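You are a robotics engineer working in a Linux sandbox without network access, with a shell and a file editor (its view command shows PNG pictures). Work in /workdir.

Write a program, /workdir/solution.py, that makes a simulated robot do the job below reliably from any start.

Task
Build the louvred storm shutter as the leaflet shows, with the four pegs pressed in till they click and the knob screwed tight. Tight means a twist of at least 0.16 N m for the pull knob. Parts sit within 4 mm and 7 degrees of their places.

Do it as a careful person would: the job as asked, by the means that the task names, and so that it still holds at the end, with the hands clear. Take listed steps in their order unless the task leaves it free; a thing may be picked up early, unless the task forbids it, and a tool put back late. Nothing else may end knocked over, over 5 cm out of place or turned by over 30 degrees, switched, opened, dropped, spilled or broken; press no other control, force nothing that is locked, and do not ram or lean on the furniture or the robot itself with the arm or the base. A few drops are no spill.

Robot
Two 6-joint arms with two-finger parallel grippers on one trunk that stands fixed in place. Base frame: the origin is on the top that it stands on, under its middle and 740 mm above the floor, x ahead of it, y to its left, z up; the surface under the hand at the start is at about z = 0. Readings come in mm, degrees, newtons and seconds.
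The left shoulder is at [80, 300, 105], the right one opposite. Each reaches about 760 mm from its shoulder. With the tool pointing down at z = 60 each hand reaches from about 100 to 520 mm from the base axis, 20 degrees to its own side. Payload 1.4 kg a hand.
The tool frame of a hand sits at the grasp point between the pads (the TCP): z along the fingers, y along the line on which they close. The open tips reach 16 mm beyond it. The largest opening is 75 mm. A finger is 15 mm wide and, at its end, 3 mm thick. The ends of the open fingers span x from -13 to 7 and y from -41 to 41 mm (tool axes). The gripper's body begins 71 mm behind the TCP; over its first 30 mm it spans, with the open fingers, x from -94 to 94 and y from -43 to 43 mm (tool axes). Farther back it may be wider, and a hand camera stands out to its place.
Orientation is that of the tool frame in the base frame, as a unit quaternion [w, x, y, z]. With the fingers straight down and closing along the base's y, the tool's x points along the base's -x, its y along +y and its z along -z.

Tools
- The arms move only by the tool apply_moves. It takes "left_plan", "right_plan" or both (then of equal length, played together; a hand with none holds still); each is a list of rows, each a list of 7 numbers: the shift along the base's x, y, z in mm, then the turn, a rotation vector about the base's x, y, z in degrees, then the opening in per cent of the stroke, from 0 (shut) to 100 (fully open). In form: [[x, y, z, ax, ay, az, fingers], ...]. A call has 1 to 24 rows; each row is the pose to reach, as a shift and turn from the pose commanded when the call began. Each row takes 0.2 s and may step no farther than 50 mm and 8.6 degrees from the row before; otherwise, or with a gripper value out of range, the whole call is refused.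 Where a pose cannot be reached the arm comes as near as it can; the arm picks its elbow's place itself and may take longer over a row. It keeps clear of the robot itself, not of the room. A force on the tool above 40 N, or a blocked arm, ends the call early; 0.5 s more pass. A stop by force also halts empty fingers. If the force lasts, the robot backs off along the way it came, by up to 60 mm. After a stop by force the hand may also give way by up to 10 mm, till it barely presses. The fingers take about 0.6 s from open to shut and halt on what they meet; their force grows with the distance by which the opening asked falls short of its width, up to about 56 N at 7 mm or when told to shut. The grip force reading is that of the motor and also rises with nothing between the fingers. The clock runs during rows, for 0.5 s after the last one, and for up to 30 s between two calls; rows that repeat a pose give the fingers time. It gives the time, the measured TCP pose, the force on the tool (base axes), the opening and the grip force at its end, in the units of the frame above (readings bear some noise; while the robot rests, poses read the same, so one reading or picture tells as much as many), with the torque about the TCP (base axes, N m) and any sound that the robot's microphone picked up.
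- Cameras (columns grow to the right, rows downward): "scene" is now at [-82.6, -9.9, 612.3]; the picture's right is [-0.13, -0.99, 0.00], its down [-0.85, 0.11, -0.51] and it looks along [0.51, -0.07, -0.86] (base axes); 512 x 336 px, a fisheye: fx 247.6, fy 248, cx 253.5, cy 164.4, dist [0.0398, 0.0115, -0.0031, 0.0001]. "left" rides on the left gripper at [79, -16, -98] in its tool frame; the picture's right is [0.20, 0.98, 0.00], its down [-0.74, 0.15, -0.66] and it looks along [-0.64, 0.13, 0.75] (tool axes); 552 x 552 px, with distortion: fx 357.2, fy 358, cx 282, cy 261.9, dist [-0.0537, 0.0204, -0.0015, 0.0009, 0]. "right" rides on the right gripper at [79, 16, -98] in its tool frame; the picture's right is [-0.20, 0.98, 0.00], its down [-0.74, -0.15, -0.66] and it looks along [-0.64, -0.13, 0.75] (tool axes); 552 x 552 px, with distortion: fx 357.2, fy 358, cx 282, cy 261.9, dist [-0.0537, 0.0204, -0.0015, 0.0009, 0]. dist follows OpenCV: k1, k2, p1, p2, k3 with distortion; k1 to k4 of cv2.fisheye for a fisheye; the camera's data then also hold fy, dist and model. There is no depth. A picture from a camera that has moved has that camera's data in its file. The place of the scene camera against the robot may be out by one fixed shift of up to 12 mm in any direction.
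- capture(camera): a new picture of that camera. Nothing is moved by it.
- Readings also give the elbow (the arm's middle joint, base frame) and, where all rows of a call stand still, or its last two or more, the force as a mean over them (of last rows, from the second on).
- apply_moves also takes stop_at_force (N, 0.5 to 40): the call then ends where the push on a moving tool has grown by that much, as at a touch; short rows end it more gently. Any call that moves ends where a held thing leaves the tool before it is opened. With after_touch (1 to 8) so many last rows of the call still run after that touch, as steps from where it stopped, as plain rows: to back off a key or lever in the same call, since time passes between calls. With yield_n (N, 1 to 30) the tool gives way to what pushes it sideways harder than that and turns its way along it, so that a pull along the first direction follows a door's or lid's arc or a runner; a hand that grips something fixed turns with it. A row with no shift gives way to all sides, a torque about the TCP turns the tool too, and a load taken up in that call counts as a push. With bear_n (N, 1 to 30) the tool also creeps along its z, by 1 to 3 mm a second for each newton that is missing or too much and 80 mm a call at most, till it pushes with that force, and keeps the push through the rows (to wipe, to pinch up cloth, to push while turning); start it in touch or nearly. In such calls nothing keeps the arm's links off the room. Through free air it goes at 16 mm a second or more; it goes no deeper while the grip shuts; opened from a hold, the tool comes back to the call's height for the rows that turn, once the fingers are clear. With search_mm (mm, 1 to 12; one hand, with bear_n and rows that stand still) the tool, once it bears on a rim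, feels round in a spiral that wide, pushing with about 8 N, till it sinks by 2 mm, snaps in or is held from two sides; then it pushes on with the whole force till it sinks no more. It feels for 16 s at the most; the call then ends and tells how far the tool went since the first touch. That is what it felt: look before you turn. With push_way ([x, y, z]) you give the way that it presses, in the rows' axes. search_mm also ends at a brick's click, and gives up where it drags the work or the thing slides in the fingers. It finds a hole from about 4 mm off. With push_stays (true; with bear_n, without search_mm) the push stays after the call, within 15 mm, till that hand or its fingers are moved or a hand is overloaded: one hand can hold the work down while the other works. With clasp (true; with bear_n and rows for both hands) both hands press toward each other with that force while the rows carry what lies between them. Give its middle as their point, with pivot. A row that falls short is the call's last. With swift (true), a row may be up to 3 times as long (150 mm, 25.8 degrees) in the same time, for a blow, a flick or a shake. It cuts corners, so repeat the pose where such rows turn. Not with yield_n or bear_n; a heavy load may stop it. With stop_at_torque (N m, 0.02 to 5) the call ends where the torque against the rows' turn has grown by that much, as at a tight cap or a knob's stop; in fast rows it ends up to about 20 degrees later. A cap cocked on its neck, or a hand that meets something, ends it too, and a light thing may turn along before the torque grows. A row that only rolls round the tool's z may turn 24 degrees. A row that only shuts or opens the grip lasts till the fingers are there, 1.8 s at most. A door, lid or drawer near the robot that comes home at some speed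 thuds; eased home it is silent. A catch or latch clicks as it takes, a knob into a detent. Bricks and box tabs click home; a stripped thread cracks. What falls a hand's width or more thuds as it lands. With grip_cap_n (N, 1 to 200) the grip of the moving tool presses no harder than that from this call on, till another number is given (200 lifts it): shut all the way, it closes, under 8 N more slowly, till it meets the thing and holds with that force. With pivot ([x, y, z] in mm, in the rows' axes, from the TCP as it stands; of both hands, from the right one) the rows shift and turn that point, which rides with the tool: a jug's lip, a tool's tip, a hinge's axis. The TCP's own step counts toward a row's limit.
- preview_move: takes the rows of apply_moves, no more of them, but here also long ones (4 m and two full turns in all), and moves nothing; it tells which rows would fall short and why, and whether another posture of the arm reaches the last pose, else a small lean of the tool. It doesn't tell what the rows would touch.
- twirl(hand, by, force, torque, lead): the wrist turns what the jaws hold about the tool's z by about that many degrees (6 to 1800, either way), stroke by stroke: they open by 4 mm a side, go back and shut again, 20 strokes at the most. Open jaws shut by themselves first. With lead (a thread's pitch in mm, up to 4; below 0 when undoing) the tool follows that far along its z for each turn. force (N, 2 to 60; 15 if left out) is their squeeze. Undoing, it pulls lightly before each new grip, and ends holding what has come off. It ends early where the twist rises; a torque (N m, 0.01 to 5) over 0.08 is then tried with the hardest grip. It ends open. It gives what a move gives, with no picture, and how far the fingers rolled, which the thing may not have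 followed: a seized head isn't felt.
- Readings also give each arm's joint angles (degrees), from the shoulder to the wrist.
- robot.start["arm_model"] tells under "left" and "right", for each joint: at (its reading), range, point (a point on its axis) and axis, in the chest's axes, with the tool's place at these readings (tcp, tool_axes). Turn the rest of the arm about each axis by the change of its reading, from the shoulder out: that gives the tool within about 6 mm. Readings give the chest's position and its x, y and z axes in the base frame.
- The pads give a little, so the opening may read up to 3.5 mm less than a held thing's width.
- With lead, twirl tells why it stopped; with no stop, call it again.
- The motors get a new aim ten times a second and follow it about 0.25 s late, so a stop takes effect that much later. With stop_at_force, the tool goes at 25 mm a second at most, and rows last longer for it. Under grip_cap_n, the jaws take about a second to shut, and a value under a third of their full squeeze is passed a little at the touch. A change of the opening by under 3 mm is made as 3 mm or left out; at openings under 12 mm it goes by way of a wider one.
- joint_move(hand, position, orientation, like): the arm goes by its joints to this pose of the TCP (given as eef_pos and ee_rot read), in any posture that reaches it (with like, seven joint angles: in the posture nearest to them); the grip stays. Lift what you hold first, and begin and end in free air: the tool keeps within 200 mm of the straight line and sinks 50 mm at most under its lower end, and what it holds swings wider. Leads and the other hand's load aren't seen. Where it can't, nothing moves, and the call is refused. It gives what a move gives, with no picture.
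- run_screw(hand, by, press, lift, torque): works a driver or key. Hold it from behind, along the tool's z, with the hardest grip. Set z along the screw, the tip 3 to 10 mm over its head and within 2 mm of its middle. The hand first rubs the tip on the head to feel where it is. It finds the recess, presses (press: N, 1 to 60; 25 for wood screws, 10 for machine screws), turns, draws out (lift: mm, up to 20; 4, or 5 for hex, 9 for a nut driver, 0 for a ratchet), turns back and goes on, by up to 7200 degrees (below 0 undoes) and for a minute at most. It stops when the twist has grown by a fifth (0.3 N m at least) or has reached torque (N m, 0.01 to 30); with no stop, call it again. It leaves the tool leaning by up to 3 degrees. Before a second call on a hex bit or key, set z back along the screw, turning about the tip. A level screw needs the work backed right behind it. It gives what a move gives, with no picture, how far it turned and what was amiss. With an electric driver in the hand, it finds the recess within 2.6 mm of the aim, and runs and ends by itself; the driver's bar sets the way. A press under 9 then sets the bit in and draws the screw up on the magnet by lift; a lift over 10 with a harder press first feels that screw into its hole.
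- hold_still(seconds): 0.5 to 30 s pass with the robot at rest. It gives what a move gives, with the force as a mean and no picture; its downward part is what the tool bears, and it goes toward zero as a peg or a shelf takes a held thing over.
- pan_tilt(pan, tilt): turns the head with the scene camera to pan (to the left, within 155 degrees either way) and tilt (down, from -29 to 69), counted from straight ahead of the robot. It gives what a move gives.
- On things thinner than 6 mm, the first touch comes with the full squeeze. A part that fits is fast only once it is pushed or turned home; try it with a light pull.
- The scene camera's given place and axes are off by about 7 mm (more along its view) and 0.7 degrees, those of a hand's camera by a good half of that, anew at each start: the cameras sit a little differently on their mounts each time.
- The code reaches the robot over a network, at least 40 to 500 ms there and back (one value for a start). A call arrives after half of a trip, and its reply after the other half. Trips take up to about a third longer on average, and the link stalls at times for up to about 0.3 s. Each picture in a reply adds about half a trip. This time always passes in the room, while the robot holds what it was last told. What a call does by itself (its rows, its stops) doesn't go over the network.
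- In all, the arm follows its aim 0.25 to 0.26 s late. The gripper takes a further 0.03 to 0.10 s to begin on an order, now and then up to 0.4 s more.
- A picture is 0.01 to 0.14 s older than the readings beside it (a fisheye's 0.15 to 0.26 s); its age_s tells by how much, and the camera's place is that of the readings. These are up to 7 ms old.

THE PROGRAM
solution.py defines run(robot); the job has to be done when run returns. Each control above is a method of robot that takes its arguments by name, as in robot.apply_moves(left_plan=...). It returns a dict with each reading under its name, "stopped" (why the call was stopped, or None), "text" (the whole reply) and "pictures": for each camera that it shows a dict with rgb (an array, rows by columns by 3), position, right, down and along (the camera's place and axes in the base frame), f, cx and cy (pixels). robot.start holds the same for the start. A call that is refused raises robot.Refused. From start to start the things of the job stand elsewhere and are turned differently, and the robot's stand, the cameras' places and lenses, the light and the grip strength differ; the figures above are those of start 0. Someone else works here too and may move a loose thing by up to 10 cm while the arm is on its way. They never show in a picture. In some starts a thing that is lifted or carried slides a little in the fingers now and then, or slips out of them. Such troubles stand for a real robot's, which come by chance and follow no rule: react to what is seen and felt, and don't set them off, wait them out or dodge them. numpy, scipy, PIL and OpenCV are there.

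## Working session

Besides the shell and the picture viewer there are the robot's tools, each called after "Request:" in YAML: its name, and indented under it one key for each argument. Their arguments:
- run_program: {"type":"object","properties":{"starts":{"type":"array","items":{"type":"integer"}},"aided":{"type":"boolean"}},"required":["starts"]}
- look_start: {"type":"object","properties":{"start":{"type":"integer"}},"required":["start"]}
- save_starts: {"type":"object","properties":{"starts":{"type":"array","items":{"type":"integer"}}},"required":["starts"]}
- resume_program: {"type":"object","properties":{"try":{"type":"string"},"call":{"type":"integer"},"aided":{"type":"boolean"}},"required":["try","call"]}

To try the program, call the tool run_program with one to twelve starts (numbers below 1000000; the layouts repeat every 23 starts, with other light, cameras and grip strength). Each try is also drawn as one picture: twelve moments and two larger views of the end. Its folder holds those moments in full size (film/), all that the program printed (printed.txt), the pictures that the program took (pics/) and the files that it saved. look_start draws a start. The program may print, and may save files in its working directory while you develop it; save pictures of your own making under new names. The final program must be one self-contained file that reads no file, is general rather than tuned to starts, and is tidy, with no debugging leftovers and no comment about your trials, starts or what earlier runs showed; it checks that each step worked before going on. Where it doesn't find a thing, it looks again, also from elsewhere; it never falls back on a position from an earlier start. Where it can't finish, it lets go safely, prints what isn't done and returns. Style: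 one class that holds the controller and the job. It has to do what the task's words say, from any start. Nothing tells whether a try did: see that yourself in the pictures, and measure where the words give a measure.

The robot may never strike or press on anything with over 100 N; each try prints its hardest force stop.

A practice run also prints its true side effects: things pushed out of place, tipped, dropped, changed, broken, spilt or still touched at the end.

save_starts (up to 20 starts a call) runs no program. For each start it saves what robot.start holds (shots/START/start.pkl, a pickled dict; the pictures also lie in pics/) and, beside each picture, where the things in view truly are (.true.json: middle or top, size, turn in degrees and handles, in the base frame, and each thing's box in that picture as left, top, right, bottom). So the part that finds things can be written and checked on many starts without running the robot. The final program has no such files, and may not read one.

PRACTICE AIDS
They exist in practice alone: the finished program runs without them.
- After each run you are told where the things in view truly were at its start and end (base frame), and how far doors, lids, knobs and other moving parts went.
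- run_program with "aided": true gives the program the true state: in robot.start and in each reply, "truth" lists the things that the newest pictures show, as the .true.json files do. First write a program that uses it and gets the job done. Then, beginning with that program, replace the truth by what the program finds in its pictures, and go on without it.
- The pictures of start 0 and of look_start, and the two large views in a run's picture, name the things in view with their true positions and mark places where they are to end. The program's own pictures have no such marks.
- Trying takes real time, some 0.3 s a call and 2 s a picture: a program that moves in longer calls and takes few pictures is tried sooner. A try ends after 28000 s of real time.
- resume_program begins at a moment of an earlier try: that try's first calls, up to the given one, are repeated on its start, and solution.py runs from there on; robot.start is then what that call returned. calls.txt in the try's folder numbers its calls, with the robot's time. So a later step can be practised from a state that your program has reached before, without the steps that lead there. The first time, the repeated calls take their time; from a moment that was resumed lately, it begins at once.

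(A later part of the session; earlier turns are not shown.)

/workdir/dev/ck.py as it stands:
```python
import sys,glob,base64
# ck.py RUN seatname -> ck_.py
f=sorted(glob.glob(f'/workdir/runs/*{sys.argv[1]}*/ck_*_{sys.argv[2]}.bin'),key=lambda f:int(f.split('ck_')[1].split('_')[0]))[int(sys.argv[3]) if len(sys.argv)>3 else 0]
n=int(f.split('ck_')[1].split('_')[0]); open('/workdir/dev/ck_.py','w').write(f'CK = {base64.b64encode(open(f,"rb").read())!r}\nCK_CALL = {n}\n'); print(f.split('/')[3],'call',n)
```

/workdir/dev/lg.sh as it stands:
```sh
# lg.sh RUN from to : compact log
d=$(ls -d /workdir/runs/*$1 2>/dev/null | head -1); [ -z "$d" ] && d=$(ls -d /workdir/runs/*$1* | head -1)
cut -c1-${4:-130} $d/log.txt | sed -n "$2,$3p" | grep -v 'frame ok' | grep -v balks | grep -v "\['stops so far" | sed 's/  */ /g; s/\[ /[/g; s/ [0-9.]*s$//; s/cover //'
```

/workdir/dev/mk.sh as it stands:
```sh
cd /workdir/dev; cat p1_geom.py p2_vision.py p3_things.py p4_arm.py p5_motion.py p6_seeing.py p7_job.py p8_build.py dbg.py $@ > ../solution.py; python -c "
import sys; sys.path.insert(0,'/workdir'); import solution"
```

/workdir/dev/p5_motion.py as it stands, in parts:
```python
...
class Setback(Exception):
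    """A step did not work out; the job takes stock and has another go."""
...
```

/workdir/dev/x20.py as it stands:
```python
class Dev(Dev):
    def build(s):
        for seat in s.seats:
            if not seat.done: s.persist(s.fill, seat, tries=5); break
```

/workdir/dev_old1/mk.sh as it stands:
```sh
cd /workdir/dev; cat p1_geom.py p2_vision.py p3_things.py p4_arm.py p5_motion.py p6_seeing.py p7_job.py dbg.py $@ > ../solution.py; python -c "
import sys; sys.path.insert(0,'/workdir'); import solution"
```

Request:
resume_program:
  try: "045_start103"
  call: 699

```text
start 103: the program ran to its end; ended at 1485 s after 418 calls; force stops 0; side effects: none; picture: runs/046_start103/film.png
truly, at the start (base frame, mm): louvre slat middle [390.0, 93.0, 29.0], turned -119.0 degrees; louvre slat middle [376.0, 66.0, 29.0], turned -119.0 degrees; louvre slat middle [361.0, 39.0, 29.0], turned -119.0 degrees; louvre slat middle [346.0, 12.0, 29.0], turned -119.0 degrees; louvre slat middle [331.0, -15.0, 29.0], turned -119.0 degrees; louvre slat middle [316.0, -43.0, 29.0], turned -119.0 degrees; louvre slat middle [301.0, -70.0, 29.0], turned -119.0 degrees; cover strip middle [168.0, -630.0, 18.0], turned 176.0 degrees; cover strip middle [552.0, -689.0, 6.0], turned -159.0 degrees; shutter peg middle [265.0, -767.0, 8.0], turned 89.0 degrees; shutter peg middle [50.0, -449.0, 8.0], turned -56.0 degrees; shutter peg middle [74.0, -495.0, 8.0], turned -159.0 degrees; shutter peg middle [432.0, -788.0, 8.0], turned -12.0 degrees; pull knob middle [50.0, -763.0, 14.0], turned -23.0 degrees; shutter frame middle [263.0, -310.0, 30.0], turned -90.0 degrees; leaflet middle [643.0, -294.0, 133.0], turned -97.0 degrees
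truly, at the end (base frame, mm): louvre slat middle [263.0, -412.0, 23.0], turned -90.0 degrees; louvre slat middle [263.0, -378.0, 23.0], turned -90.0 degrees; louvre slat middle [262.0, -344.0, 23.0], turned -90.0 degrees; louvre slat middle [264.0, -310.0, 23.0], turned -90.0 degrees; louvre slat middle [263.0, -276.0, 23.0], turned -90.0 degrees; louvre slat middle [264.0, -242.0, 23.0], turned -90.0 degrees; louvre slat middle [263.0, -208.0, 23.0], turned -90.0 degrees; cover strip middle [352.0, -309.0, 48.0], turned 90.0 degrees; cover strip middle [175.0, -310.0, 48.0], turned 90.0 degrees; shutter peg middle [352.0, -446.0, 48.0], turned 85.0 degrees; shutter peg middle [174.0, -174.0, 48.0], turned 0.0 degrees; shutter peg middle [352.0, -174.0, 48.0], turned 133.0 degrees; pull knob middle [50.0, -763.0, 14.0], turned -23.0 degrees; shutter frame middle [263.0, -310.0, 30.0], turned -90.0 degrees; slat holder middle [346.0, 12.0, 11.0], turned -119.0 degrees; bead rest middle [288.0, -585.0, 7.0], turned -90.0 degrees
peg 3 t1103 call699
END t 1485.0
```

```bash
cd /workdir/dev; sh lg.sh 046_start103 1 190 150 | grep  "press\|SETB\|TEXT\|seated\|plan"; grep -c balks ../runs/046_start103/log.txt
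```

```text
 plan @[65. -491.]>R14>@[256. 122.]>L1>@[159. -176.] t1267
 plan @[74. -488.]>Rh>@[274. 150.]>L0>@[159. -176.] t1326
 plan @[286. 144.]>L0>@[159. -176.] t1368
 plan @[278. 134.]>Lh>@[159. -176.] t1394
 seated [0.28 -1.01 10.09 0.53 0.18 -0. ]
 press with right 2.492243508809578 2.492243508809578 9.999999999999975 [45.38 -22.11 132.68 60.93 94.37 29.35]
111
```

```bash
cd /workdir/dev; sed -n '/press with/,$p' ../runs/046_start103/log.txt | cut -c1-130 | grep -v "#"; grep -B12 "press with" ../runs/046_start103/log.txt | cut -c1-100; tail -9 ../runs/046_start103/moves.txt | cut -c1-150
```

```text
  press with right 2.492243508809578 2.492243508809578 9.999999999999975 [ 45.38 -22.11 132.68  60.93  94.37  29.35]
  offset [ 0.22  0.18 -0.  ]
  proud 10.246263308988489 [  0.39  -0.26  10.25   0.57  -0.44 104.19]
  width 14.3
  press 4 [ 0.42 -0.87  9.02 -0.24  0.14 -0.38] [1.2, 0.6, 5.5]
  press 7 [ 0.52 -0.82  5.62 -0.38  0.28 -0.38] [-0.4, 1.4, 6.2]
  press 10 [ 0.72 -0.65  3.85 -0.38  0.13 -0.29] [1.1, 1.4, 13.3]
   TEXT 1478.5 ['heard: snap']
  press 13 [ 0.38 -1.06 -0.95 -0.38  0.13 -0.29] [1.7, 1.9, 13.0]
  press 16 [ 0.25 -1.2  -2.16 -0.59  0.34 -0.3 ] [-0.3, 1.1, 19.2]
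  seated [ 0.09 -0.04 -0.18  0.08 -0.01 -0.  ]
END t 1485.0
   balks r [1 1 1 1 1 1] [ 65. -10. 128.  70.  96. -41.]
   balks r [0 0 1 0 0 1] [ 52. -25. 134.  67.  80. -69.]
   balks r [0 1 1 1 1 1] [ 61. -20. 133.  68.  89. -60.]
   balks r [1 1 1 1 1 1] [ 69. -14. 130.  70.  97. -52.]
   balks r [0 0 1 0 0 1] [ 52. -25. 134.  70.  80. -84.]
   balks r [0 1 1 1 1 1] [ 63. -23. 134.  69.  89. -73.]
   balks r [1 1 1 1 1 1] [ 72. -18. 134.  69.  98. -64.]
   balks r [0 0 1 0 0 1] [ 52. -25. 134.  73.  80. -99.]
   balks r [0 1 1 1 1 1] [ 63. -26. 136.  70.  89. -87.]
   balks r [1 1 1 1 1 1] [ 74. -24. 137.  69.  99. -76.]
   balks r [0 1 1 1 1 1] [  63.  -29.  137.   71.   89. -103.]
   balks r [1 1 1 1 1 1] [ 75. -29. 140.  70.  99. -91.]
  press with right 2.492243508809578 2.492243508809578 9.999999999999975 [ 45.38 -22.11 132.68  60.9
t1473.2 r rows4 q[ 45.5 -22.4 130.4  63.5  94.3  29.5] lead[ 0.2 -0.2 -0.2  0.1 -0.1  0. ] p[ 158.3 -176.6   84.8] F[-2.0, -1.4, -0.1] w14.3 
t1474.9 r rows5 q[ 45.5 -22.1 130.6  63.4  94.5  29.6] lead[ 0.2  0.6  1.6 -0.1  1.  -0.1] p[ 158.4 -177.3   83.2] F[1.2, 0.6, 5.5] w14.3 
t1476.0 r rows2 q[ 45.5 -21.8 131.2  62.7  94.5  29.6] lead[ 0.2  0.7  1.9  0.2  1.2 -0.1] p[ 158.5 -177.3   79.8] F[-0.4, 1.4, 6.2] w14.3 
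t1477.4 r rows3 q[ 45.6 -21.8 131.6  62.2  94.6  29.6] lead[ 0.2  1.1  2.8 -0.1  1.2 -0.1] p[ 158.7 -177.1   78. ] F[1.1, 1.4, 13.3] w14.3 
t1478.5 r rows2 q[ 45.6 -21.8 132.7  61.1  94.6  29.6] lead[ 0.2  1.5  2.6  0.6  1.3 -0.1] p[ 158.3 -177.5   73.2] F[1.7, 1.9, 13.0] w14.3 heard: snap
t1479.8 r rows3 q[ 45.6 -21.5 132.8  61.   94.6  29.6] lead[ 0.2  1.6  4.1 -0.5  1.5 -0.1] p[ 158.2 -177.6   72. ] F[-0.3, 1.1, 19.2] w14.3 
t1481.4 r rows4 q[ 45.5 -21.8 132.6  61.1  94.5  29.6] lead[ 0.1  0.3  0.2 -0.1  0.1  0. ] p[ 158.7 -177.1   73.6] F[-2.1, -1.2, 1.7] w14.3 
t1482.9 r rows4 q[ 45.6 -21.9 132.6  61.1  94.5  29.6] lead[-0.1 -0.1 -0.2  0.   0.   0. ] p[ 158.5 -176.9   73.9] F[-2.1, -0.9, -0.7] w30.1 
t1485.0 r rows7 q[ 45.4 -22.5 125.   69.1  94.3  29.4] lead[ 0.1 -0.7 -1.3  1.5 -0.6 -0.7] p[ 158.2 -176.7  108.6] F[0.1, -0.2, -3.7] w30.1 
```

```bash
cd /workdir/dev; cat > x22.py <<'E'
class Dev(Dev):
    sab = 0
    def sweep(s, arm, aims, pace=1.0, **o):
        r = super().sweep(arm, aims, pace, **o)
        if pace == 0.2 and len(aims) == 1 and not arm.load and not arm.opening:
            s.sab += 1
            if s.sab == 2: arm.barred.append(arm.q); raise Setback('forced')
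        return r
E
python ck.py 045_start99 peg4 0; sh mk.sh ck_.py x20.py x22.py
```

```text
045_start99 call 946
```

Request:
resume_program:
  try: "045_start99"
  call: 946

```text
start 99: the program ran to its end; ended at 1562 s after 320 calls; force stops 0; side effects: none; picture: runs/047_start99/film.png
truly, at the start (base frame, mm): louvre slat middle [340.0, 280.0, 29.0], turned -90.0 degrees; louvre slat middle [340.0, 249.0, 29.0], turned -90.0 degrees; louvre slat middle [340.0, 218.0, 29.0], turned -90.0 degrees; louvre slat middle [340.0, 187.0, 29.0], turned -90.0 degrees; louvre slat middle [340.0, 156.0, 29.0], turned -90.0 degrees; louvre slat middle [341.0, 125.0, 29.0], turned -90.0 degrees; louvre slat middle [341.0, 94.0, 29.0], turned -90.0 degrees; cover strip middle [310.0, -417.0, 20.0], turned -2.0 degrees; cover strip middle [308.0, -471.0, 20.0], turned -2.0 degrees; shutter peg middle [136.0, -584.0, 8.0], turned -94.0 degrees; shutter peg middle [509.0, -240.0, 8.0], turned -63.0 degrees; shutter peg middle [549.0, -534.0, 8.0], turned 166.0 degrees; pull knob middle [431.0, -534.0, 14.0], turned -7.0 degrees; slat holder middle [340.0, 187.0, 11.0], turned -90.0 degrees; shutter frame middle [313.0, -160.0, 30.0], turned -90.0 degrees; bead rest middle [309.0, -444.0, 7.0], turned -92.0 degrees
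truly, at the end (base frame, mm): louvre slat middle [313.0, -262.0, 23.0], turned -90.0 degrees; louvre slat middle [313.0, -228.0, 23.0], turned -90.0 degrees; louvre slat middle [312.0, -194.0, 23.0], turned -90.0 degrees; louvre slat middle [313.0, -160.0, 23.0], turned -90.0 degrees; louvre slat middle [313.0, -126.0, 23.0], turned -90.0 degrees; louvre slat middle [312.0, -92.0, 23.0], turned -90.0 degrees; louvre slat middle [313.0, -58.0, 23.0], turned -90.0 degrees; cover strip middle [402.0, -160.0, 48.0], turned 90.0 degrees; cover strip middle [224.0, -160.0, 48.0], turned 90.0 degrees; shutter peg middle [224.0, -24.0, 48.0], turned 137.0 degrees; shutter peg middle [223.0, -296.0, 48.0], turned -81.0 degrees; shutter peg middle [402.0, -296.0, 48.0], turned -160.0 degrees; pull knob middle [431.0, -534.0, 14.0], turned -7.0 degrees; shutter frame middle [313.0, -160.0, 30.0], turned -90.0 degrees; bead rest middle [309.0, -444.0, 7.0], turned -92.0 degrees; slat holder middle [340.0, 187.0, 11.0], turned -90.0 degrees
peg 4 t1332 call946
SETBACK forced
peg 4 t1525 call1190
END t 1561.2
```

```bash
cd /workdir/dev; sed -n '/press with/,$p' ../runs/047_start99/log.txt | cut -c1-130 | grep -v "#\|balks"; grep -B3 "press with" ../runs/047_start99/log.txt | cut -c1-100
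```

```text
  press with right 2.927522406224657 2.927522406224657 9.999999999999975 [  0.34 -19.88 132.08  62.35  92.72  14.11]
  offset [-0.31 -0.05 -0.  ]
  proud 8.978614589222516 [   0.2    -2.41    8.98    2.88    0.19 -120.12]
  width 14.4
  press 4 [ 0.75 -0.34  7.25  0.09 -0.03  0.25] [0.9, 0.5, 6.1]
SETBACK forced
peg 4 t1525 call1190
  seated [-0.41 -0.74  4.64 -0.81 -1.88 -0.  ]
  press with right 3.6631004219530414 3.6631004219530414 9.999999999999975 [  4.14 -20.03 132.06  64.36  83.76 -41.25]
  offset [-0.34 -0.39 -0.  ]
  proud 5.083003649778945 [  0.04  -0.2    5.08  -2.17   0.23 164.96]
  width 14.4
  press 4 [0.27 0.51 3.99 0.22 0.02 0.17] [1.2, -0.7, 8.4]
  press 7 [ 0.63  0.54  3.55  0.22 -0.08  0.17] [1.8, -1.8, 10.7]
  press 10 [ 0.51  0.55  2.69  0.33 -0.08  0.08] [1.5, 0.3, 12.6]
   TEXT 1554.8 ['heard: snap']
  press 13 [ 0.35  0.88 -1.49  0.33 -0.09  0.19] [-1.7, -0.4, 12.5]
  press 16 [ 0.61  0.31 -2.3   0.33  0.11 -0.01] [0.3, -0.2, 19.6]
  seated [ 0.24 -0.42 -1.12  0.04 -0.02  0.  ]
END t 1561.2
   balks r [0 0 0 0 0 1] [  8. -44. 145.  55. 101.  19.]
   balks r [0 0 0 0 0 1] [  1. -23. 133.  63.  90.   0.]
   balks r [0 0 0 0 0 1] [  2. -23. 133.  63.  88. -13.]
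  press with right 2.927522406224657 2.927522406224657 9.999999999999975 [  0.34 -19.88 132.08  62.3
--
  seated [-0.41 -0.74  4.64 -0.81 -1.88 -0.  ]
   balks r [0 0 0 0 0 1] [  8. -45. 145.  55. 101.  19.]
   balks r [0 0 0 0 0 1] [  2. -23. 133.  63.  88. -13.]
  press with right 3.6631004219530414 3.6631004219530414 9.999999999999975 [  4.14 -20.03 132.06  64
```

```bash
cd /workdir/dev; cat mk.sh; wc -l p*.py dbg.py; ls /workdir; grep -n "print(" p*.py | head -80
```

```text
cd /workdir/dev; cat p1_geom.py p2_vision.py p3_things.py p4_arm.py p5_motion.py p6_seeing.py p7_job.py p8_build.py dbg.py $@ > ../solution.py; python -c "
import sys; sys.path.insert(0,'/workdir'); import solution"
   212 p1_geom.py
   257 p2_old.py
   291 p2_vision.py
   148 p3_things.py
   194 p4_arm.py
   294 p5_motion.py
   388 p6_seeing.py
   290 p7_job.py
   389 p8_build.py
   130 dbg.py
  2593 total
dev
dev_old1
pics
runs
shots
solution.py
start0
v
p2_vision.py:65:    def footprint(self, T, cell):
p6_seeing.py:191:            score = cv2.filter2D(view[window], -1, kind.footprint(turn(Z * yaw) @ rest, CELL))
p7_job.py:133:            print('  closed to', arm.width)
p8_build.py:18:            print('  miss', round(miss, 1), gap(arm.load.pose, goal))
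p8_build.py:29:        print('  lowered', gap(goal, arm.load.pose))
p8_build.py:59:                print('  seated', seat.misfit(part))
p8_build.py:89:            print('  now', gap(home, slat.pose), shorts)
p8_build.py:117:            print('  now', gap(home, strip.pose), ends[:, 2])
p8_build.py:134:        print('  offset', seat.offset())
p8_build.py:147:            print('  in hole', short, gap(home, arm.load.pose))
p8_build.py:192:        print('  press with', best[0].hand, least, min(option[0] for option in options), angle(best[2][:3, 2], -Z), best[0].joints(best[2]))
p8_build.py:206:        print('  proud', proud, gap(seat.home, peg.pose))
p8_build.py:210:        print('  width', arm.width)
p8_build.py:220:            print('  press', newtons, gap(T, arm.pose()), reply[arm.hand + '_wrist_force'])
p8_build.py:232:        print('  seated', seat.misfit(peg))
p8_build.py:264:            print('  on stud', gap(home, knob.pose))
p8_build.py:295:                print('  twist', round(height, 2), firm, round(twist, 2), friction)
p8_build.py:363:                print('SETBACK', setback)
p8_build.py:384:            print("The shutter is built.")
p8_build.py:386:            print(f"Not done, as {setback}:", ", ".join(seat.name for seat in self.seats if not seat.done) or "all steps")
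```

```bash
cd /workdir/dev; cat p1_geom.py p2_vision.py
```

```text
"""Builds the louvred storm shutter: seven slats, two cover strips, four pegs and the pull knob."""
import contextlib
import itertools
import math
import re

import cv2
import numpy as np
from scipy.sparse.csgraph import dijkstra
from scipy.spatial import ConvexHull
from scipy.spatial.distance import cdist
from scipy.spatial.transform import Rotation

# ---------------------------------------------------------------- poses (4 x 4; mm and degrees)

X, Y, Z = np.eye(3)


def unit(v):
    return np.asarray(v, float) / np.linalg.norm(v)


def turn(rotvec):
    T = np.eye(4)
    T[:3, :3] = cv2.Rodrigues(np.radians(np.asarray(rotvec, float)))[0]
    return T


def shift(v):
    T = np.eye(4)
    T[:3, 3] = v
    return T


def fan(axis, angles):
    return np.array([turn(axis * degrees) for degrees in angles])


def combined(*factors):
    """All products of one pose out of each factor."""
    T = np.eye(4)[None]
    for factor in factors:
        T = (T[:, None] @ np.reshape(factor, (-1, 4, 4))).reshape(-1, 4, 4)
    return T


def random_turns(count, random):
    T = np.tile(np.eye(4), (count, 1, 1))
    T[:, :3, :3] = Rotation.random(count, random).as_matrix()
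    return T


def cross(a, b):
    return a[..., [1, 2, 0]] * b[..., [2, 0, 1]] - a[..., [2, 0, 1]] * b[..., [1, 2, 0]]


def pose_of(position, x, z):
    """The pose with this z axis whose x axis lies nearest to the given x."""
    z = unit(z)
    y = unit(cross(z, np.asarray(x, float)))
    T = shift(position)
    T[:3, :3] = np.column_stack([cross(y, z), y, z])
    return T


def inverse(T):
    I = np.eye(4)
    I[:3, :3] = T[:3, :3].T
    I[:3, 3] = -T[:3, :3].T @ T[:3, 3]
    return I


def apply(T, points):
    return np.asarray(points, float) @ T[:3, :3].T + T[:3, 3]


def nudged(T, step):
    """T shifted by step[:3] and turned about its origin by step[3:], both in the outer axes."""
    N = T.copy()
    N[:3, :3] = turn(step[3:])[:3, :3] @ T[:3, :3]
    N[:3, 3] += step[:3]
    return N


def gap(T, goal):
    """The step that nudges T onto goal."""
    rotvec = Rotation.from_matrix(goal[:3, :3] @ T[:3, :3].T).as_rotvec(degrees=True)
    return np.concatenate([goal[:3, 3] - T[:3, 3], rotvec])


def carried(offset):
    """Turns a step about one point into the same step about the point that lies offset from it."""
    A = np.eye(6)
    A[:3, 3:] = np.radians(cross(np.eye(3), offset)).T
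    return A


def spread(T, mm, degrees):
    """The covariance of a step, from its spreads along and about the axes of T."""
    R = np.kron(np.eye(2), T[:3, :3])
    return R @ np.diag(np.concatenate([np.broadcast_to(mm, 3), np.broadcast_to(degrees, 3)]) ** 2.0) @ R.T


def length(v):
    return float(np.linalg.norm(v))


def angle(a, b):
    return math.degrees(math.acos(max(-1.0, min(1.0, float(unit(a) @ unit(b))))))


def heading(v):
    return math.degrees(math.atan2(v[1], v[0]))


# ---------------------------------------------------------------- the arms

HANDS = ("left", "right")
SIDE = {"left": 1.0, "right": -1.0}
LIMITS = np.array([[-148, 173], [-88, 118], [2, 175], [-88, 88], [2, 178], [-118, 118]], float)
UPPER_ARM, FOREARM, WRIST_LINK, SHOULDER_OUT, ELBOW_STRAIGHT = 264.0, 252.25, 74.0, 20.0, 13.76
WRIST_IN_TOOL = np.array([-44.0, 0.0, -166.3])
DOWN = turn([0, 180, 0])
RAISED = np.array([0, -26, 74, 14, 90, 0.0])
FOLDS = (-40, 115, 65), (-45, 108, 78)


def arm_base(hand):
    return np.array([60.0, 300.0 * SIDE[hand], 105.0])


def arm_chain(hand, q):
    """For six joint angles: the tool's pose, a point on each joint's axis, and the axes."""
    s = SIDE[hand]
    azimuth = math.radians(-s * q[0])
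    out = np.array([math.cos(azimuth), math.sin(azimuth), 0.0])
    across = np.array([-out[1], out[0], 0.0])

    def rising(degrees):
        return out * math.cos(math.radians(degrees)) + Z * math.sin(math.radians(degrees))

    pitch = 90 - q[1] - q[2] - q[3]
    shoulder = arm_base(hand) + SHOULDER_OUT * out
    elbow = shoulder + UPPER_ARM * rising(90 - q[1])
    wrist = elbow + FOREARM * rising(90 + ELBOW_STRAIGHT - q[1] - q[2])
    centre = wrist + WRIST_LINK * rising(pitch)
    swing = rising(pitch + 90)
    T = np.eye(4)
    T[:3, :3] = np.column_stack([-swing, across, rising(pitch)])
    T = turn(swing * s * (q[4] - 90)) @ T @ turn(Z * -s * q[5])
    T[:3, 3] = centre - T[:3, :3] @ WRIST_IN_TOOL
    points = np.array([arm_base(hand), shoulder, elbow, wrist, centre, centre])
    return T, points, np.array([-s * Z, across, across, across, s * swing, -s * T[:3, 2]])


def forward(hand, q):
    return arm_chain(hand, q)[0]


def jacobian(hand, q):
    """The tool's step (see gap) for one degree of each joint."""
    T, points, axes = arm_chain(hand, q)
    return np.vstack([np.radians(cross(axes, T[:3, 3] - points)).T, axes.T])


def joints_for(hand, T):
    """The joint angles for a tool pose, or for each of an array of them; NaN beyond the arm's length."""
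    s = SIDE[hand]
    wx, wy, wz = np.moveaxis(T[..., :3, :3] @ WRIST_IN_TOOL + T[..., :3, 3] - arm_base(hand), -1, 0)
    azimuth = np.arctan2(wy, wx)
    ahead, left, up = (np.moveaxis(T[..., row, :3], -1, 0) for row in range(3))
    out, across = ahead * np.cos(azimuth) + left * np.sin(azimuth), left * np.cos(azimuth) - ahead * np.sin(azimuth)
    pitch = np.arctan2(up[2], out[2])
    pitch = pitch - 2 * np.pi * (pitch > np.pi / 2)
    swing = up * np.cos(pitch) - out * np.sin(pitch)
    x = np.hypot(wx, wy) - SHOULDER_OUT - WRIST_LINK * np.cos(pitch)
    z = wz - WRIST_LINK * np.sin(pitch)
    cosine = (x * x + z * z - UPPER_ARM ** 2 - FOREARM ** 2) / (2 * UPPER_ARM * FOREARM)
    bend = np.arccos(np.where(np.abs(cosine) > 1, np.nan, cosine))
    rise = np.arctan2(z, x) + np.arctan2(FOREARM * np.sin(bend), UPPER_ARM + FOREARM * cosine)
    q = np.stack([-s * azimuth, -rise, bend, rise - bend - pitch, s * np.arcsin(np.clip(across[2], -1, 1)),
                  -s * np.arctan2(swing[1], -swing[0])], -1)
    return np.degrees(q) + [0, 90, ELBOW_STRAIGHT, -ELBOW_STRAIGHT, 90, 0]


def joint_room(q):
    """Degrees to the nearest joint limit, or to an arm so straight or so folded that it is hard to steer."""
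    leans = np.radians(np.cumsum(q[..., 1:4], -1) - [0, ELBOW_STRAIGHT, 0])
    wrist_out = SHOULDER_OUT + np.sin(leans) @ [UPPER_ARM, FOREARM, WRIST_LINK]
    room = np.minimum(q - LIMITS[:, 0], LIMITS[:, 1] - q).min(-1)
    return np.fmax(np.minimum(room, np.minimum((q[..., 2] - 16) / 2, (wrist_out - 45) / 3)), -90.0)


def cheapest_path(costs, checked_cost, patience):
    """The nodes that lead from node 0 to node 1, or None; each edge's cost is checked only when it is needed."""
    known = set()
    for _ in range(patience):
        before = dijkstra(costs, indices=0, return_predecessors=True)[1]
        if before[1] < 0:
            break
        path = [1]
        while path[0]:
            path.insert(0, int(before[path[0]]))
        fresh = [edge for edge in zip(path, path[1:]) if edge not in known]
        if not fresh:
            return path
        for edge in fresh:
            known.add(edge)
            costs[edge] = checked_cost(*edge)
            if costs[edge] == math.inf:
                break
    return None


# ---------------------------------------------------------------- shapes and their fit to pictures

SHADES = {"brown": ["brown", "dark brown"], "yellow": ["yellow", "bright yellow"]}


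def box(x, y, z):
    return np.array(list(itertools.product(x, y, z)), float)


def prism(outline, x):
    return np.array([[a, y, z] for a in x for y, z in outline], float)


def lathe(profile, centre=(0, 0), sides=20):
    """The corners of a body turned about z; profile lists (radius, z)."""
    a = np.linspace(0, 2 * np.pi, sides, endpoint=False)
    grow = 2 / (1 + math.cos(math.pi / sides))
    return np.array([[centre[0] + r * grow * math.cos(t), centre[1] + r * grow * math.sin(t), z]
                     for r, z in profile for t in a])


class Shape:
    """A rigid thing of one colour: convex solids, their edges as points, and the rims of its holes."""

    def __init__(self, colour, solids, step=3.0, holes=(), enough=25):
        self.colour, self.solids, self.corners, self.enough = colour, solids, np.vstack(solids), enough
        self.radius = np.linalg.norm(self.corners, axis=1).max()
        self.boxes = np.array([[corners.min(0), corners.max(0)] for corners in solids])
        faces, samples = [], []
        for corners in solids:
            hull = ConvexHull(corners)
            faces.append(np.unique(hull.equations.round(5), axis=0))
            for i, j in itertools.product(range(len(hull.simplices)), range(3)):
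                k = hull.neighbors[i, j]
                n1, n2 = hull.equations[i, :3], hull.equations[k, :3]
                if k > i and n1 @ n2 < 0.999:
                    a, b = corners[np.delete(hull.simplices[i], j)]
                    count = max(1, round(length(b - a) / step))
                    samples += [[a + (b - a) * (n + 0.5) / count, unit(b - a), n1, n2] for n in range(count)]
        most = max(map(len, faces))
        self.planes = np.array([np.vstack([f] + [f[:1]] * (most - len(f))) for f in faces], np.float32)
        rims = []
        for centre, radius, up in holes:
            for t in np.linspace(0, 2 * np.pi, 16, endpoint=False):
                out = np.array([math.cos(t), math.sin(t), 0.0])
                rims.append([centre + radius * out, cross(Z, out), up * Z, -out])
        self.points, self.tangents, self.left, self.right = np.array(samples + rims).transpose(1, 0, 2)
        self.rim = np.arange(len(self.points)) >= len(samples)

    def hit(self, T, origin, rays, margin=0.0):
        """For each ray: how far it goes till it meets the shape at pose T, and the normal there."""
        normals = self.planes[..., :3] @ T[:3, :3].T.astype(np.float32)
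        outside = (self.planes[..., :3] @ apply(inverse(T), origin) + self.planes[..., 3] - margin).astype(np.float32)
        slope = np.einsum("sfk,mk->sfm", normals, rays.astype(np.float32), optimize=True)
        slope[np.abs(slope) < 1e-7] = 1e-7
        reach = -outside[..., None] / slope
        entry = np.where(slope < 0, reach, -np.inf)
        near, far = entry.max(1), np.where(slope > 0, reach, np.inf).min(1)
        near[(near > far) | (near < 0)] = np.inf
        solid, each = near.argmin(0), np.arange(len(rays))
        return near[solid, each], normals[solid, entry[solid, :, each].argmax(1)]

    def footprint(self, T, cell):
        """A filter for maps seen from above that answers to the shape at T, and to nothing round it."""
        half = int(np.linalg.norm(apply(T, self.corners)[:, :2], axis=1).max() / cell) + 8
        inside = np.zeros((2 * half + 1, 2 * half + 1), np.uint8)
        for solid in self.solids:
            outline = np.round((apply(T, solid)[:, 1::-1] / cell + half) * 16).astype(np.int32)
            cv2.fillConvexPoly(inside, cv2.convexHull(outline), 1, shift=4)
        ring = cv2.dilate(inside, np.ones((13, 13))) - cv2.dilate(inside, np.ones((7, 7)))
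        return (inside / inside.sum() - ring / ring.sum()).astype(np.float32)


class Picture:
    """A camera's picture, balanced by the bench's colour, with the camera's lens and pose."""

    def __init__(self, data, pose, balance=None):
        self.pose, self.fisheye = pose, data["model"] == "fisheye"
        self.K = np.array([[data["f"], 0, data["cx"]], [0, data["fy"], data["cy"]], [0, 0, 1.0]])
        self.dist = np.asarray(data["dist"], float)
        self.rgb = cv2.GaussianBlur(data["rgb"].astype(np.float32), (0, 0), 0.6)
        self.size = np.array(self.rgb.shape[1::-1])
        log = np.log(self.rgb + 4)
        red, blue = log[..., 0] - log[..., 1], log[..., 2] - log[..., 1]
        if balance is None:
            bench = (red > 0.15) & (red < 0.55) & (blue < -0.25) & (blue > -0.75)
            balance = (0, 0, 4.7)
            if bench.any():
                balance = np.median(red[bench]) - 0.3, np.median(blue[bench]) + 0.39, np.median(log[bench, 1])
        self.balance, self.wood = balance, unit(np.exp([0.3 + balance[0], 0, balance[1] - 0.39]))
        self.red, self.blue, self.light = red - balance[0], blue - balance[1], log[..., 1]
        self.masks = {}

    def mask(self, colour):
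        """How surely each pixel has this colour, from 0 to 1."""
        if colour not in self.masks:
            def over(value, threshold, width):
                return np.clip((value - threshold) / width + 0.5, 0, 1)
            red, blue = self.red, self.blue
            if colour == "teal":
                mask = over(-red, 0.36, 0.3)
            elif colour == "yellow":
                mask = over(-blue, 0.72, 0.25)
            elif colour == "bright yellow":
                mask = self.mask("yellow") * over(self.light - self.balance[2], -0.1, 1.0)
            elif colour in ("brown", "dark brown"):
                mask = over(red + 0.77 * blue, 0.075, 0.09) * over(red, 0.14, 0.1)
                if self.fisheye or colour == "dark brown":
                    dark = over(self.balance[2] - self.light, 1.0, 0.3)
                    mask = np.maximum(mask, dark * over(red, 0.3, 0.12) * over(blue, -0.75, 0.2))
            elif colour == "wood":
                mask = over(-np.abs(red - 0.27), -0.17, 0.06) * over(-np.abs(blue + 0.4), -0.16, 0.06)
            elif colour == "pale":
                wood = self.mask("wood")
                usual = cv2.blur(self.light * wood, (101, 101)) / (cv2.blur(wood, (101, 101)) + 1e-4)
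                mask = over(self.light - usual - 2 * (red - 0.3), 0.22, 0.35) * wood
            elif colour == "bright":
                mask = self.mask("white") * over(self.light - cv2.blur(self.light, (9, 9)), 0.1, 0.25)
            elif colour == "white":
                mask = over(blue, -0.27, 0.14) * over(red, -0.16, 0.15) * over(-red, -0.2, 0.12)
            else:
                mask = over(-self.light, -4.55, 0.3) * over(blue, -0.3, 0.15) * over(red, -0.25, 0.15)
            self.masks[colour] = mask.astype(np.float32)
        return self.masks[colour]

    def project(self, points):
        """Pixels of points given in the base frame; far outside the picture for what it cannot show."""
        p = apply(inverse(self.pose), points)
        ahead = np.maximum(p[..., 2], 1e-3)
        x, y = p[..., 0] / ahead, p[..., 1] / ahead
        r2, k = x * x + y * y + 1e-12, self.dist
        if self.fisheye:
            t = np.arctan(np.sqrt(r2))
            scale = t * (1 + k[0] * t ** 2 + k[1] * t ** 4 + k[2] * t ** 6 + k[3] * t ** 8) / np.sqrt(r2)
            x, y = x * scale, y * scale
        else:
            r2 = np.minimum(r2, 2.0)
            scale = 1 + k[0] * r2 + k[1] * r2 ** 2 + k[4] * r2 ** 3
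            near = r2 < 2.0
            x, y = (x * scale + near * (2 * k[2] * x * y + k[3] * (r2 + 2 * x * x)),
                    y * scale + near * (2 * k[3] * x * y + k[2] * (r2 + 2 * y * y)))
        return np.stack([self.K[0, 0] * x + self.K[0, 2], self.K[1, 1] * y + self.K[1, 2]], -1)

    def rays(self, pixels):
        undistort = cv2.fisheye.undistortPoints if self.fisheye else cv2.undistortPoints
        flat = undistort(np.asarray(pixels, float).reshape(-1, 1, 2), self.K, self.dist)[:, 0]
        rays = np.column_stack([flat, np.ones(len(flat))]) @ self.pose[:3, :3].T
        return rays / np.linalg.norm(rays, axis=1, keepdims=True)

    def on_level(self, pixels, z):
        """Where the sight lines of these pixels meet the height z."""
        rays, eye = self.rays(pixels), self.pose[:3, 3]
        return eye + rays * ((z - eye[2]) / np.minimum(rays[:, 2], -0.02))[:, None]

    def shows(self, pixels, border=3):
        return ((pixels >= border) & (pixels <= self.size - 1 - border)).all(-1)

    def sample(self, image, pixels):
        pixels = np.clip(pixels, -9, 9999).astype(np.float32)
        return cv2.remap(image, pixels[..., 0], pixels[..., 1], cv2.INTER_LINEAR, borderMode=cv2.BORDER_REPLICATE)

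    def hidden(self, points, others, slack=1.0, margin=0.0):
        """Which points lie behind one of the others, a list of (shape, pose), grown by the margin."""
        eye = self.pose[:3, 3]
        depth = np.linalg.norm(points - eye, axis=1)
        covered = np.zeros(len(points), bool)
        for shape, T in others if len(points) else ():
            covered |= shape.hit(T, eye, (points - eye) / depth[:, None], margin)[0] < depth - slack
        return covered

    def edges(self, shape, T, others):
        """The edge points of the shape at T that can be seen: their indices and sides.

        The side is 1 or -1 for a point of the outline (which way the shape lies), and 0 for a crease.
        """
        eye = self.pose[:3, 3]
        points = apply(T, shape.points)
        depth = np.linalg.norm(points - eye, axis=1)
        sight = (points - eye) / depth[:, None]
        own = sight @ T[:3, :3]
        facing1, facing2 = (own * shape.left).sum(1), (own * shape.right).sum(1)
        sharp = (shape.left * shape.right).sum(1) < 0.6
        wanted = np.where(shape.rim, facing1 < -0.25, (facing1 * facing2 < 0) | (sharp & (facing1 < 0)))
        across = cross(sight, shape.tangents @ T[:3, :3].T)
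        spread = np.linalg.norm(across, axis=1)
        index = np.flatnonzero(wanted & (spread > 0.15) & self.shows(self.project(points)))
        if not len(index):
            return index, index
        depth, points = depth[index], points[index]
        probes = sight[index] + np.array([-2.2, -0.4, 0.4, 2.2])[:, None, None] * (
            across[index] / spread[index, None] / self.K[0, 0])
        far, normal = shape.hit(T, eye, probes.reshape(-1, 3))
        far, normal = far.reshape(4, -1), normal.reshape(4, -1, 3)
        met = np.isfinite(far)
        seen = (far[1:3] > depth - 2.5).any(0) & (far[1:3] > depth - 6).all(0) & met[1:3].any(0)
        outline = (met[0] == met[1]) & (met[2] == met[3]) & (met[1] != met[2])
        far = np.minimum(far, 1e5)
        crease = met.all(0) & ((normal[1] * normal[2]).sum(1) < 0.7) & (
            (normal[0] * normal[1]).sum(1) > 0.9) & ((normal[2] * normal[3]).sum(1) > 0.9)
        seen &= outline | (crease & (shape.colour != "dark")) | shape.rim[index]
        for other, U in others:
            near = other.hit(U, eye, probes[[0, 3]].reshape(-1, 3))[0].reshape(2, -1)
            seen &= (near > depth - 1.5).all(0)
            if other.colour == shape.colour:
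                outline &= np.isinf(near).all(0)
        side = np.where(outline, np.where(met[2], 1, -1), 0)
        return index[seen], side[seen]

    def seek_edges(self, colour, pixels, across, side, reach):
        """Looks along each normal for the edge; gives its offset in pixels and how clear it is."""
        pitch = 0.5 if reach < 8 else 1.0
        wing = round(2 / pitch)
        offsets = np.arange(-round(reach / pitch) - wing - 1, round(reach / pitch) + wing + 2) * pitch
        line = pixels[:, None] + offsets[:, None] * across[:, None]
        along = across[:, None, ::-1] * [1, -1]
        rgb = sum(self.sample(self.rgb, line + along * k) for k in (-1.2, 0, 1.2)) / 3
        if colour == "brown":  # by hue rather than by brightness, which shadows change as much
            rgb = 4 * rgb - 3.45 * (rgb @ self.wood)[..., None] * self.wood
        slope, belongs = np.linalg.norm(rgb[:, wing + 1:1 - wing] - rgb[:, wing - 1:-wing - 1], axis=2) / (2 * pitch), 0
        for shade in SHADES.get(colour, [colour]):
            member = sum(self.sample(self.mask(shade), line + along * k) for k in (-1.2, 0, 1.2)) / 3
            before, after = member[:, :-2 * wing], member[:, 2 * wing:]
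            belongs = np.maximum(belongs, np.where(side[:, None], side[:, None] * (after - before), 0.7 * np.maximum(before, after)))
        if reach < 6 and colour == "white":
            belongs = np.maximum(belongs, 0.4 * np.minimum(before, after))
        peak = (slope[:, 1:-1] >= slope[:, :-2]) & (slope[:, 1:-1] > slope[:, 2:])
        offsets = offsets[wing + 1:-wing - 1]
        clear = (belongs * slope ** 2 / (slope ** 2 + 30))[:, 1:-1] * peak
        clear *= self.shows(line[:, wing + 1:-wing - 1], 1)
        best, each = (clear * np.exp(-0.5 * (offsets / reach) ** 2)).argmax(1), np.arange(len(pixels))
        a, b, c = (slope[each, best + k] for k in range(3))
        between = np.clip(0.5 * (a - c) / np.minimum(a - 2 * b + c, -1e-6), -0.5, 0.5)
        return offsets[best] + between * pitch, clear[each, best]

    def normals(self, points, tangents):
        """Pixels of edge points and the edges' normals in the picture."""
        pixels = self.project(points)
        run = self.project(points + 0.2 * tangents) - pixels
        run /= np.linalg.norm(run, axis=1, keepdims=True) + 1e-9
        return pixels, run[:, ::-1] * [-1, 1]

    def fit(self, shape, guess, doubt, others=(), reach=12.0, start=None):
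        """Moves the shape onto the picture's edges; doubt is the covariance of the guess (see spread)."""
        T, trust = guess if start is None else start, np.linalg.inv(doubt)
        result = Fit(guess, np.zeros((6, 6)), np.zeros(1, bool), np.zeros(1, bool))
        reaches = [reach * 0.6 ** n for n in range(9) if reach * 0.6 ** n > 3] + [3.0, 2.0]
        seen_at = None
        for reach in reaches:
            if seen_at is None or np.abs(self.project(apply(T, shape.points[index])) - seen_at).max() > 2:
                index, side = self.edges(shape, T, others)
                if len(index) < 6:
                    return result
                seen_at = self.project(apply(T, shape.points[index]))
            use = (side != 0) | (reach < 6) | ((side != 0).sum() < 12)
            local, tangents = shape.points[index[use]], shape.tangents[index[use]] @ T[:3, :3].T
            pixels, across = self.normals(apply(T, local), tangents)
            offset, clear = self.seek_edges(shape.colour, pixels, across, side[use], reach)
            found = pixels + across * offset[:, None]
            for scale in (0.5, 0.3, 0.2):
                points = apply(T, local)
                pixels = self.project(points)
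                miss = ((found - pixels) * across).sum(1)
                rate = np.column_stack([((self.project(points + 0.1 * e) - pixels) * across).sum(1) * 10
                                        for e in np.eye(3)])
                J = np.hstack([rate, np.radians(cross(points - T[:3, 3], rate))])
                sigma = max(0.5, reach * scale)
                weight = clear * (clear > 0.12) / (1 + (miss / sigma) ** 2) ** 2 / sigma ** 2
                weight /= 2 + len(miss) / 60
                evidence = J.T @ (J * weight[:, None])
                T = nudged(T, np.linalg.solve(evidence + trust, J.T @ (weight * miss) + trust @ gap(T, guess)))
        good = (clear > 0.12) & (np.abs(miss) < max(1.2, 0.6 * np.median(np.linalg.norm(rate, axis=1))))
        result = Fit(T, evidence, good, np.abs(shape.tangents[index[use], 0]) < 0.7)
        result.marks = pixels, found, good, index[use], across
        return result


class Fit:
    """A fitted pose, the inverse covariance that the picture lends it, and the edge points that agree.

    ends is their share among the edges that cross the shape's x axis, and so place a long part lengthwise;
    amiss counts the points of those edges that do not agree.
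    """

    def __init__(self, pose, evidence, good, crosswise):
        self.pose, self.evidence, self.count, self.share = pose, evidence, good.sum(), good.mean()
        self.ends, self.amiss = good[crosswise].sum() / max(crosswise.sum(), 8), (~good[crosswise]).sum()

    def worth(self):
        return self.count * self.share
```

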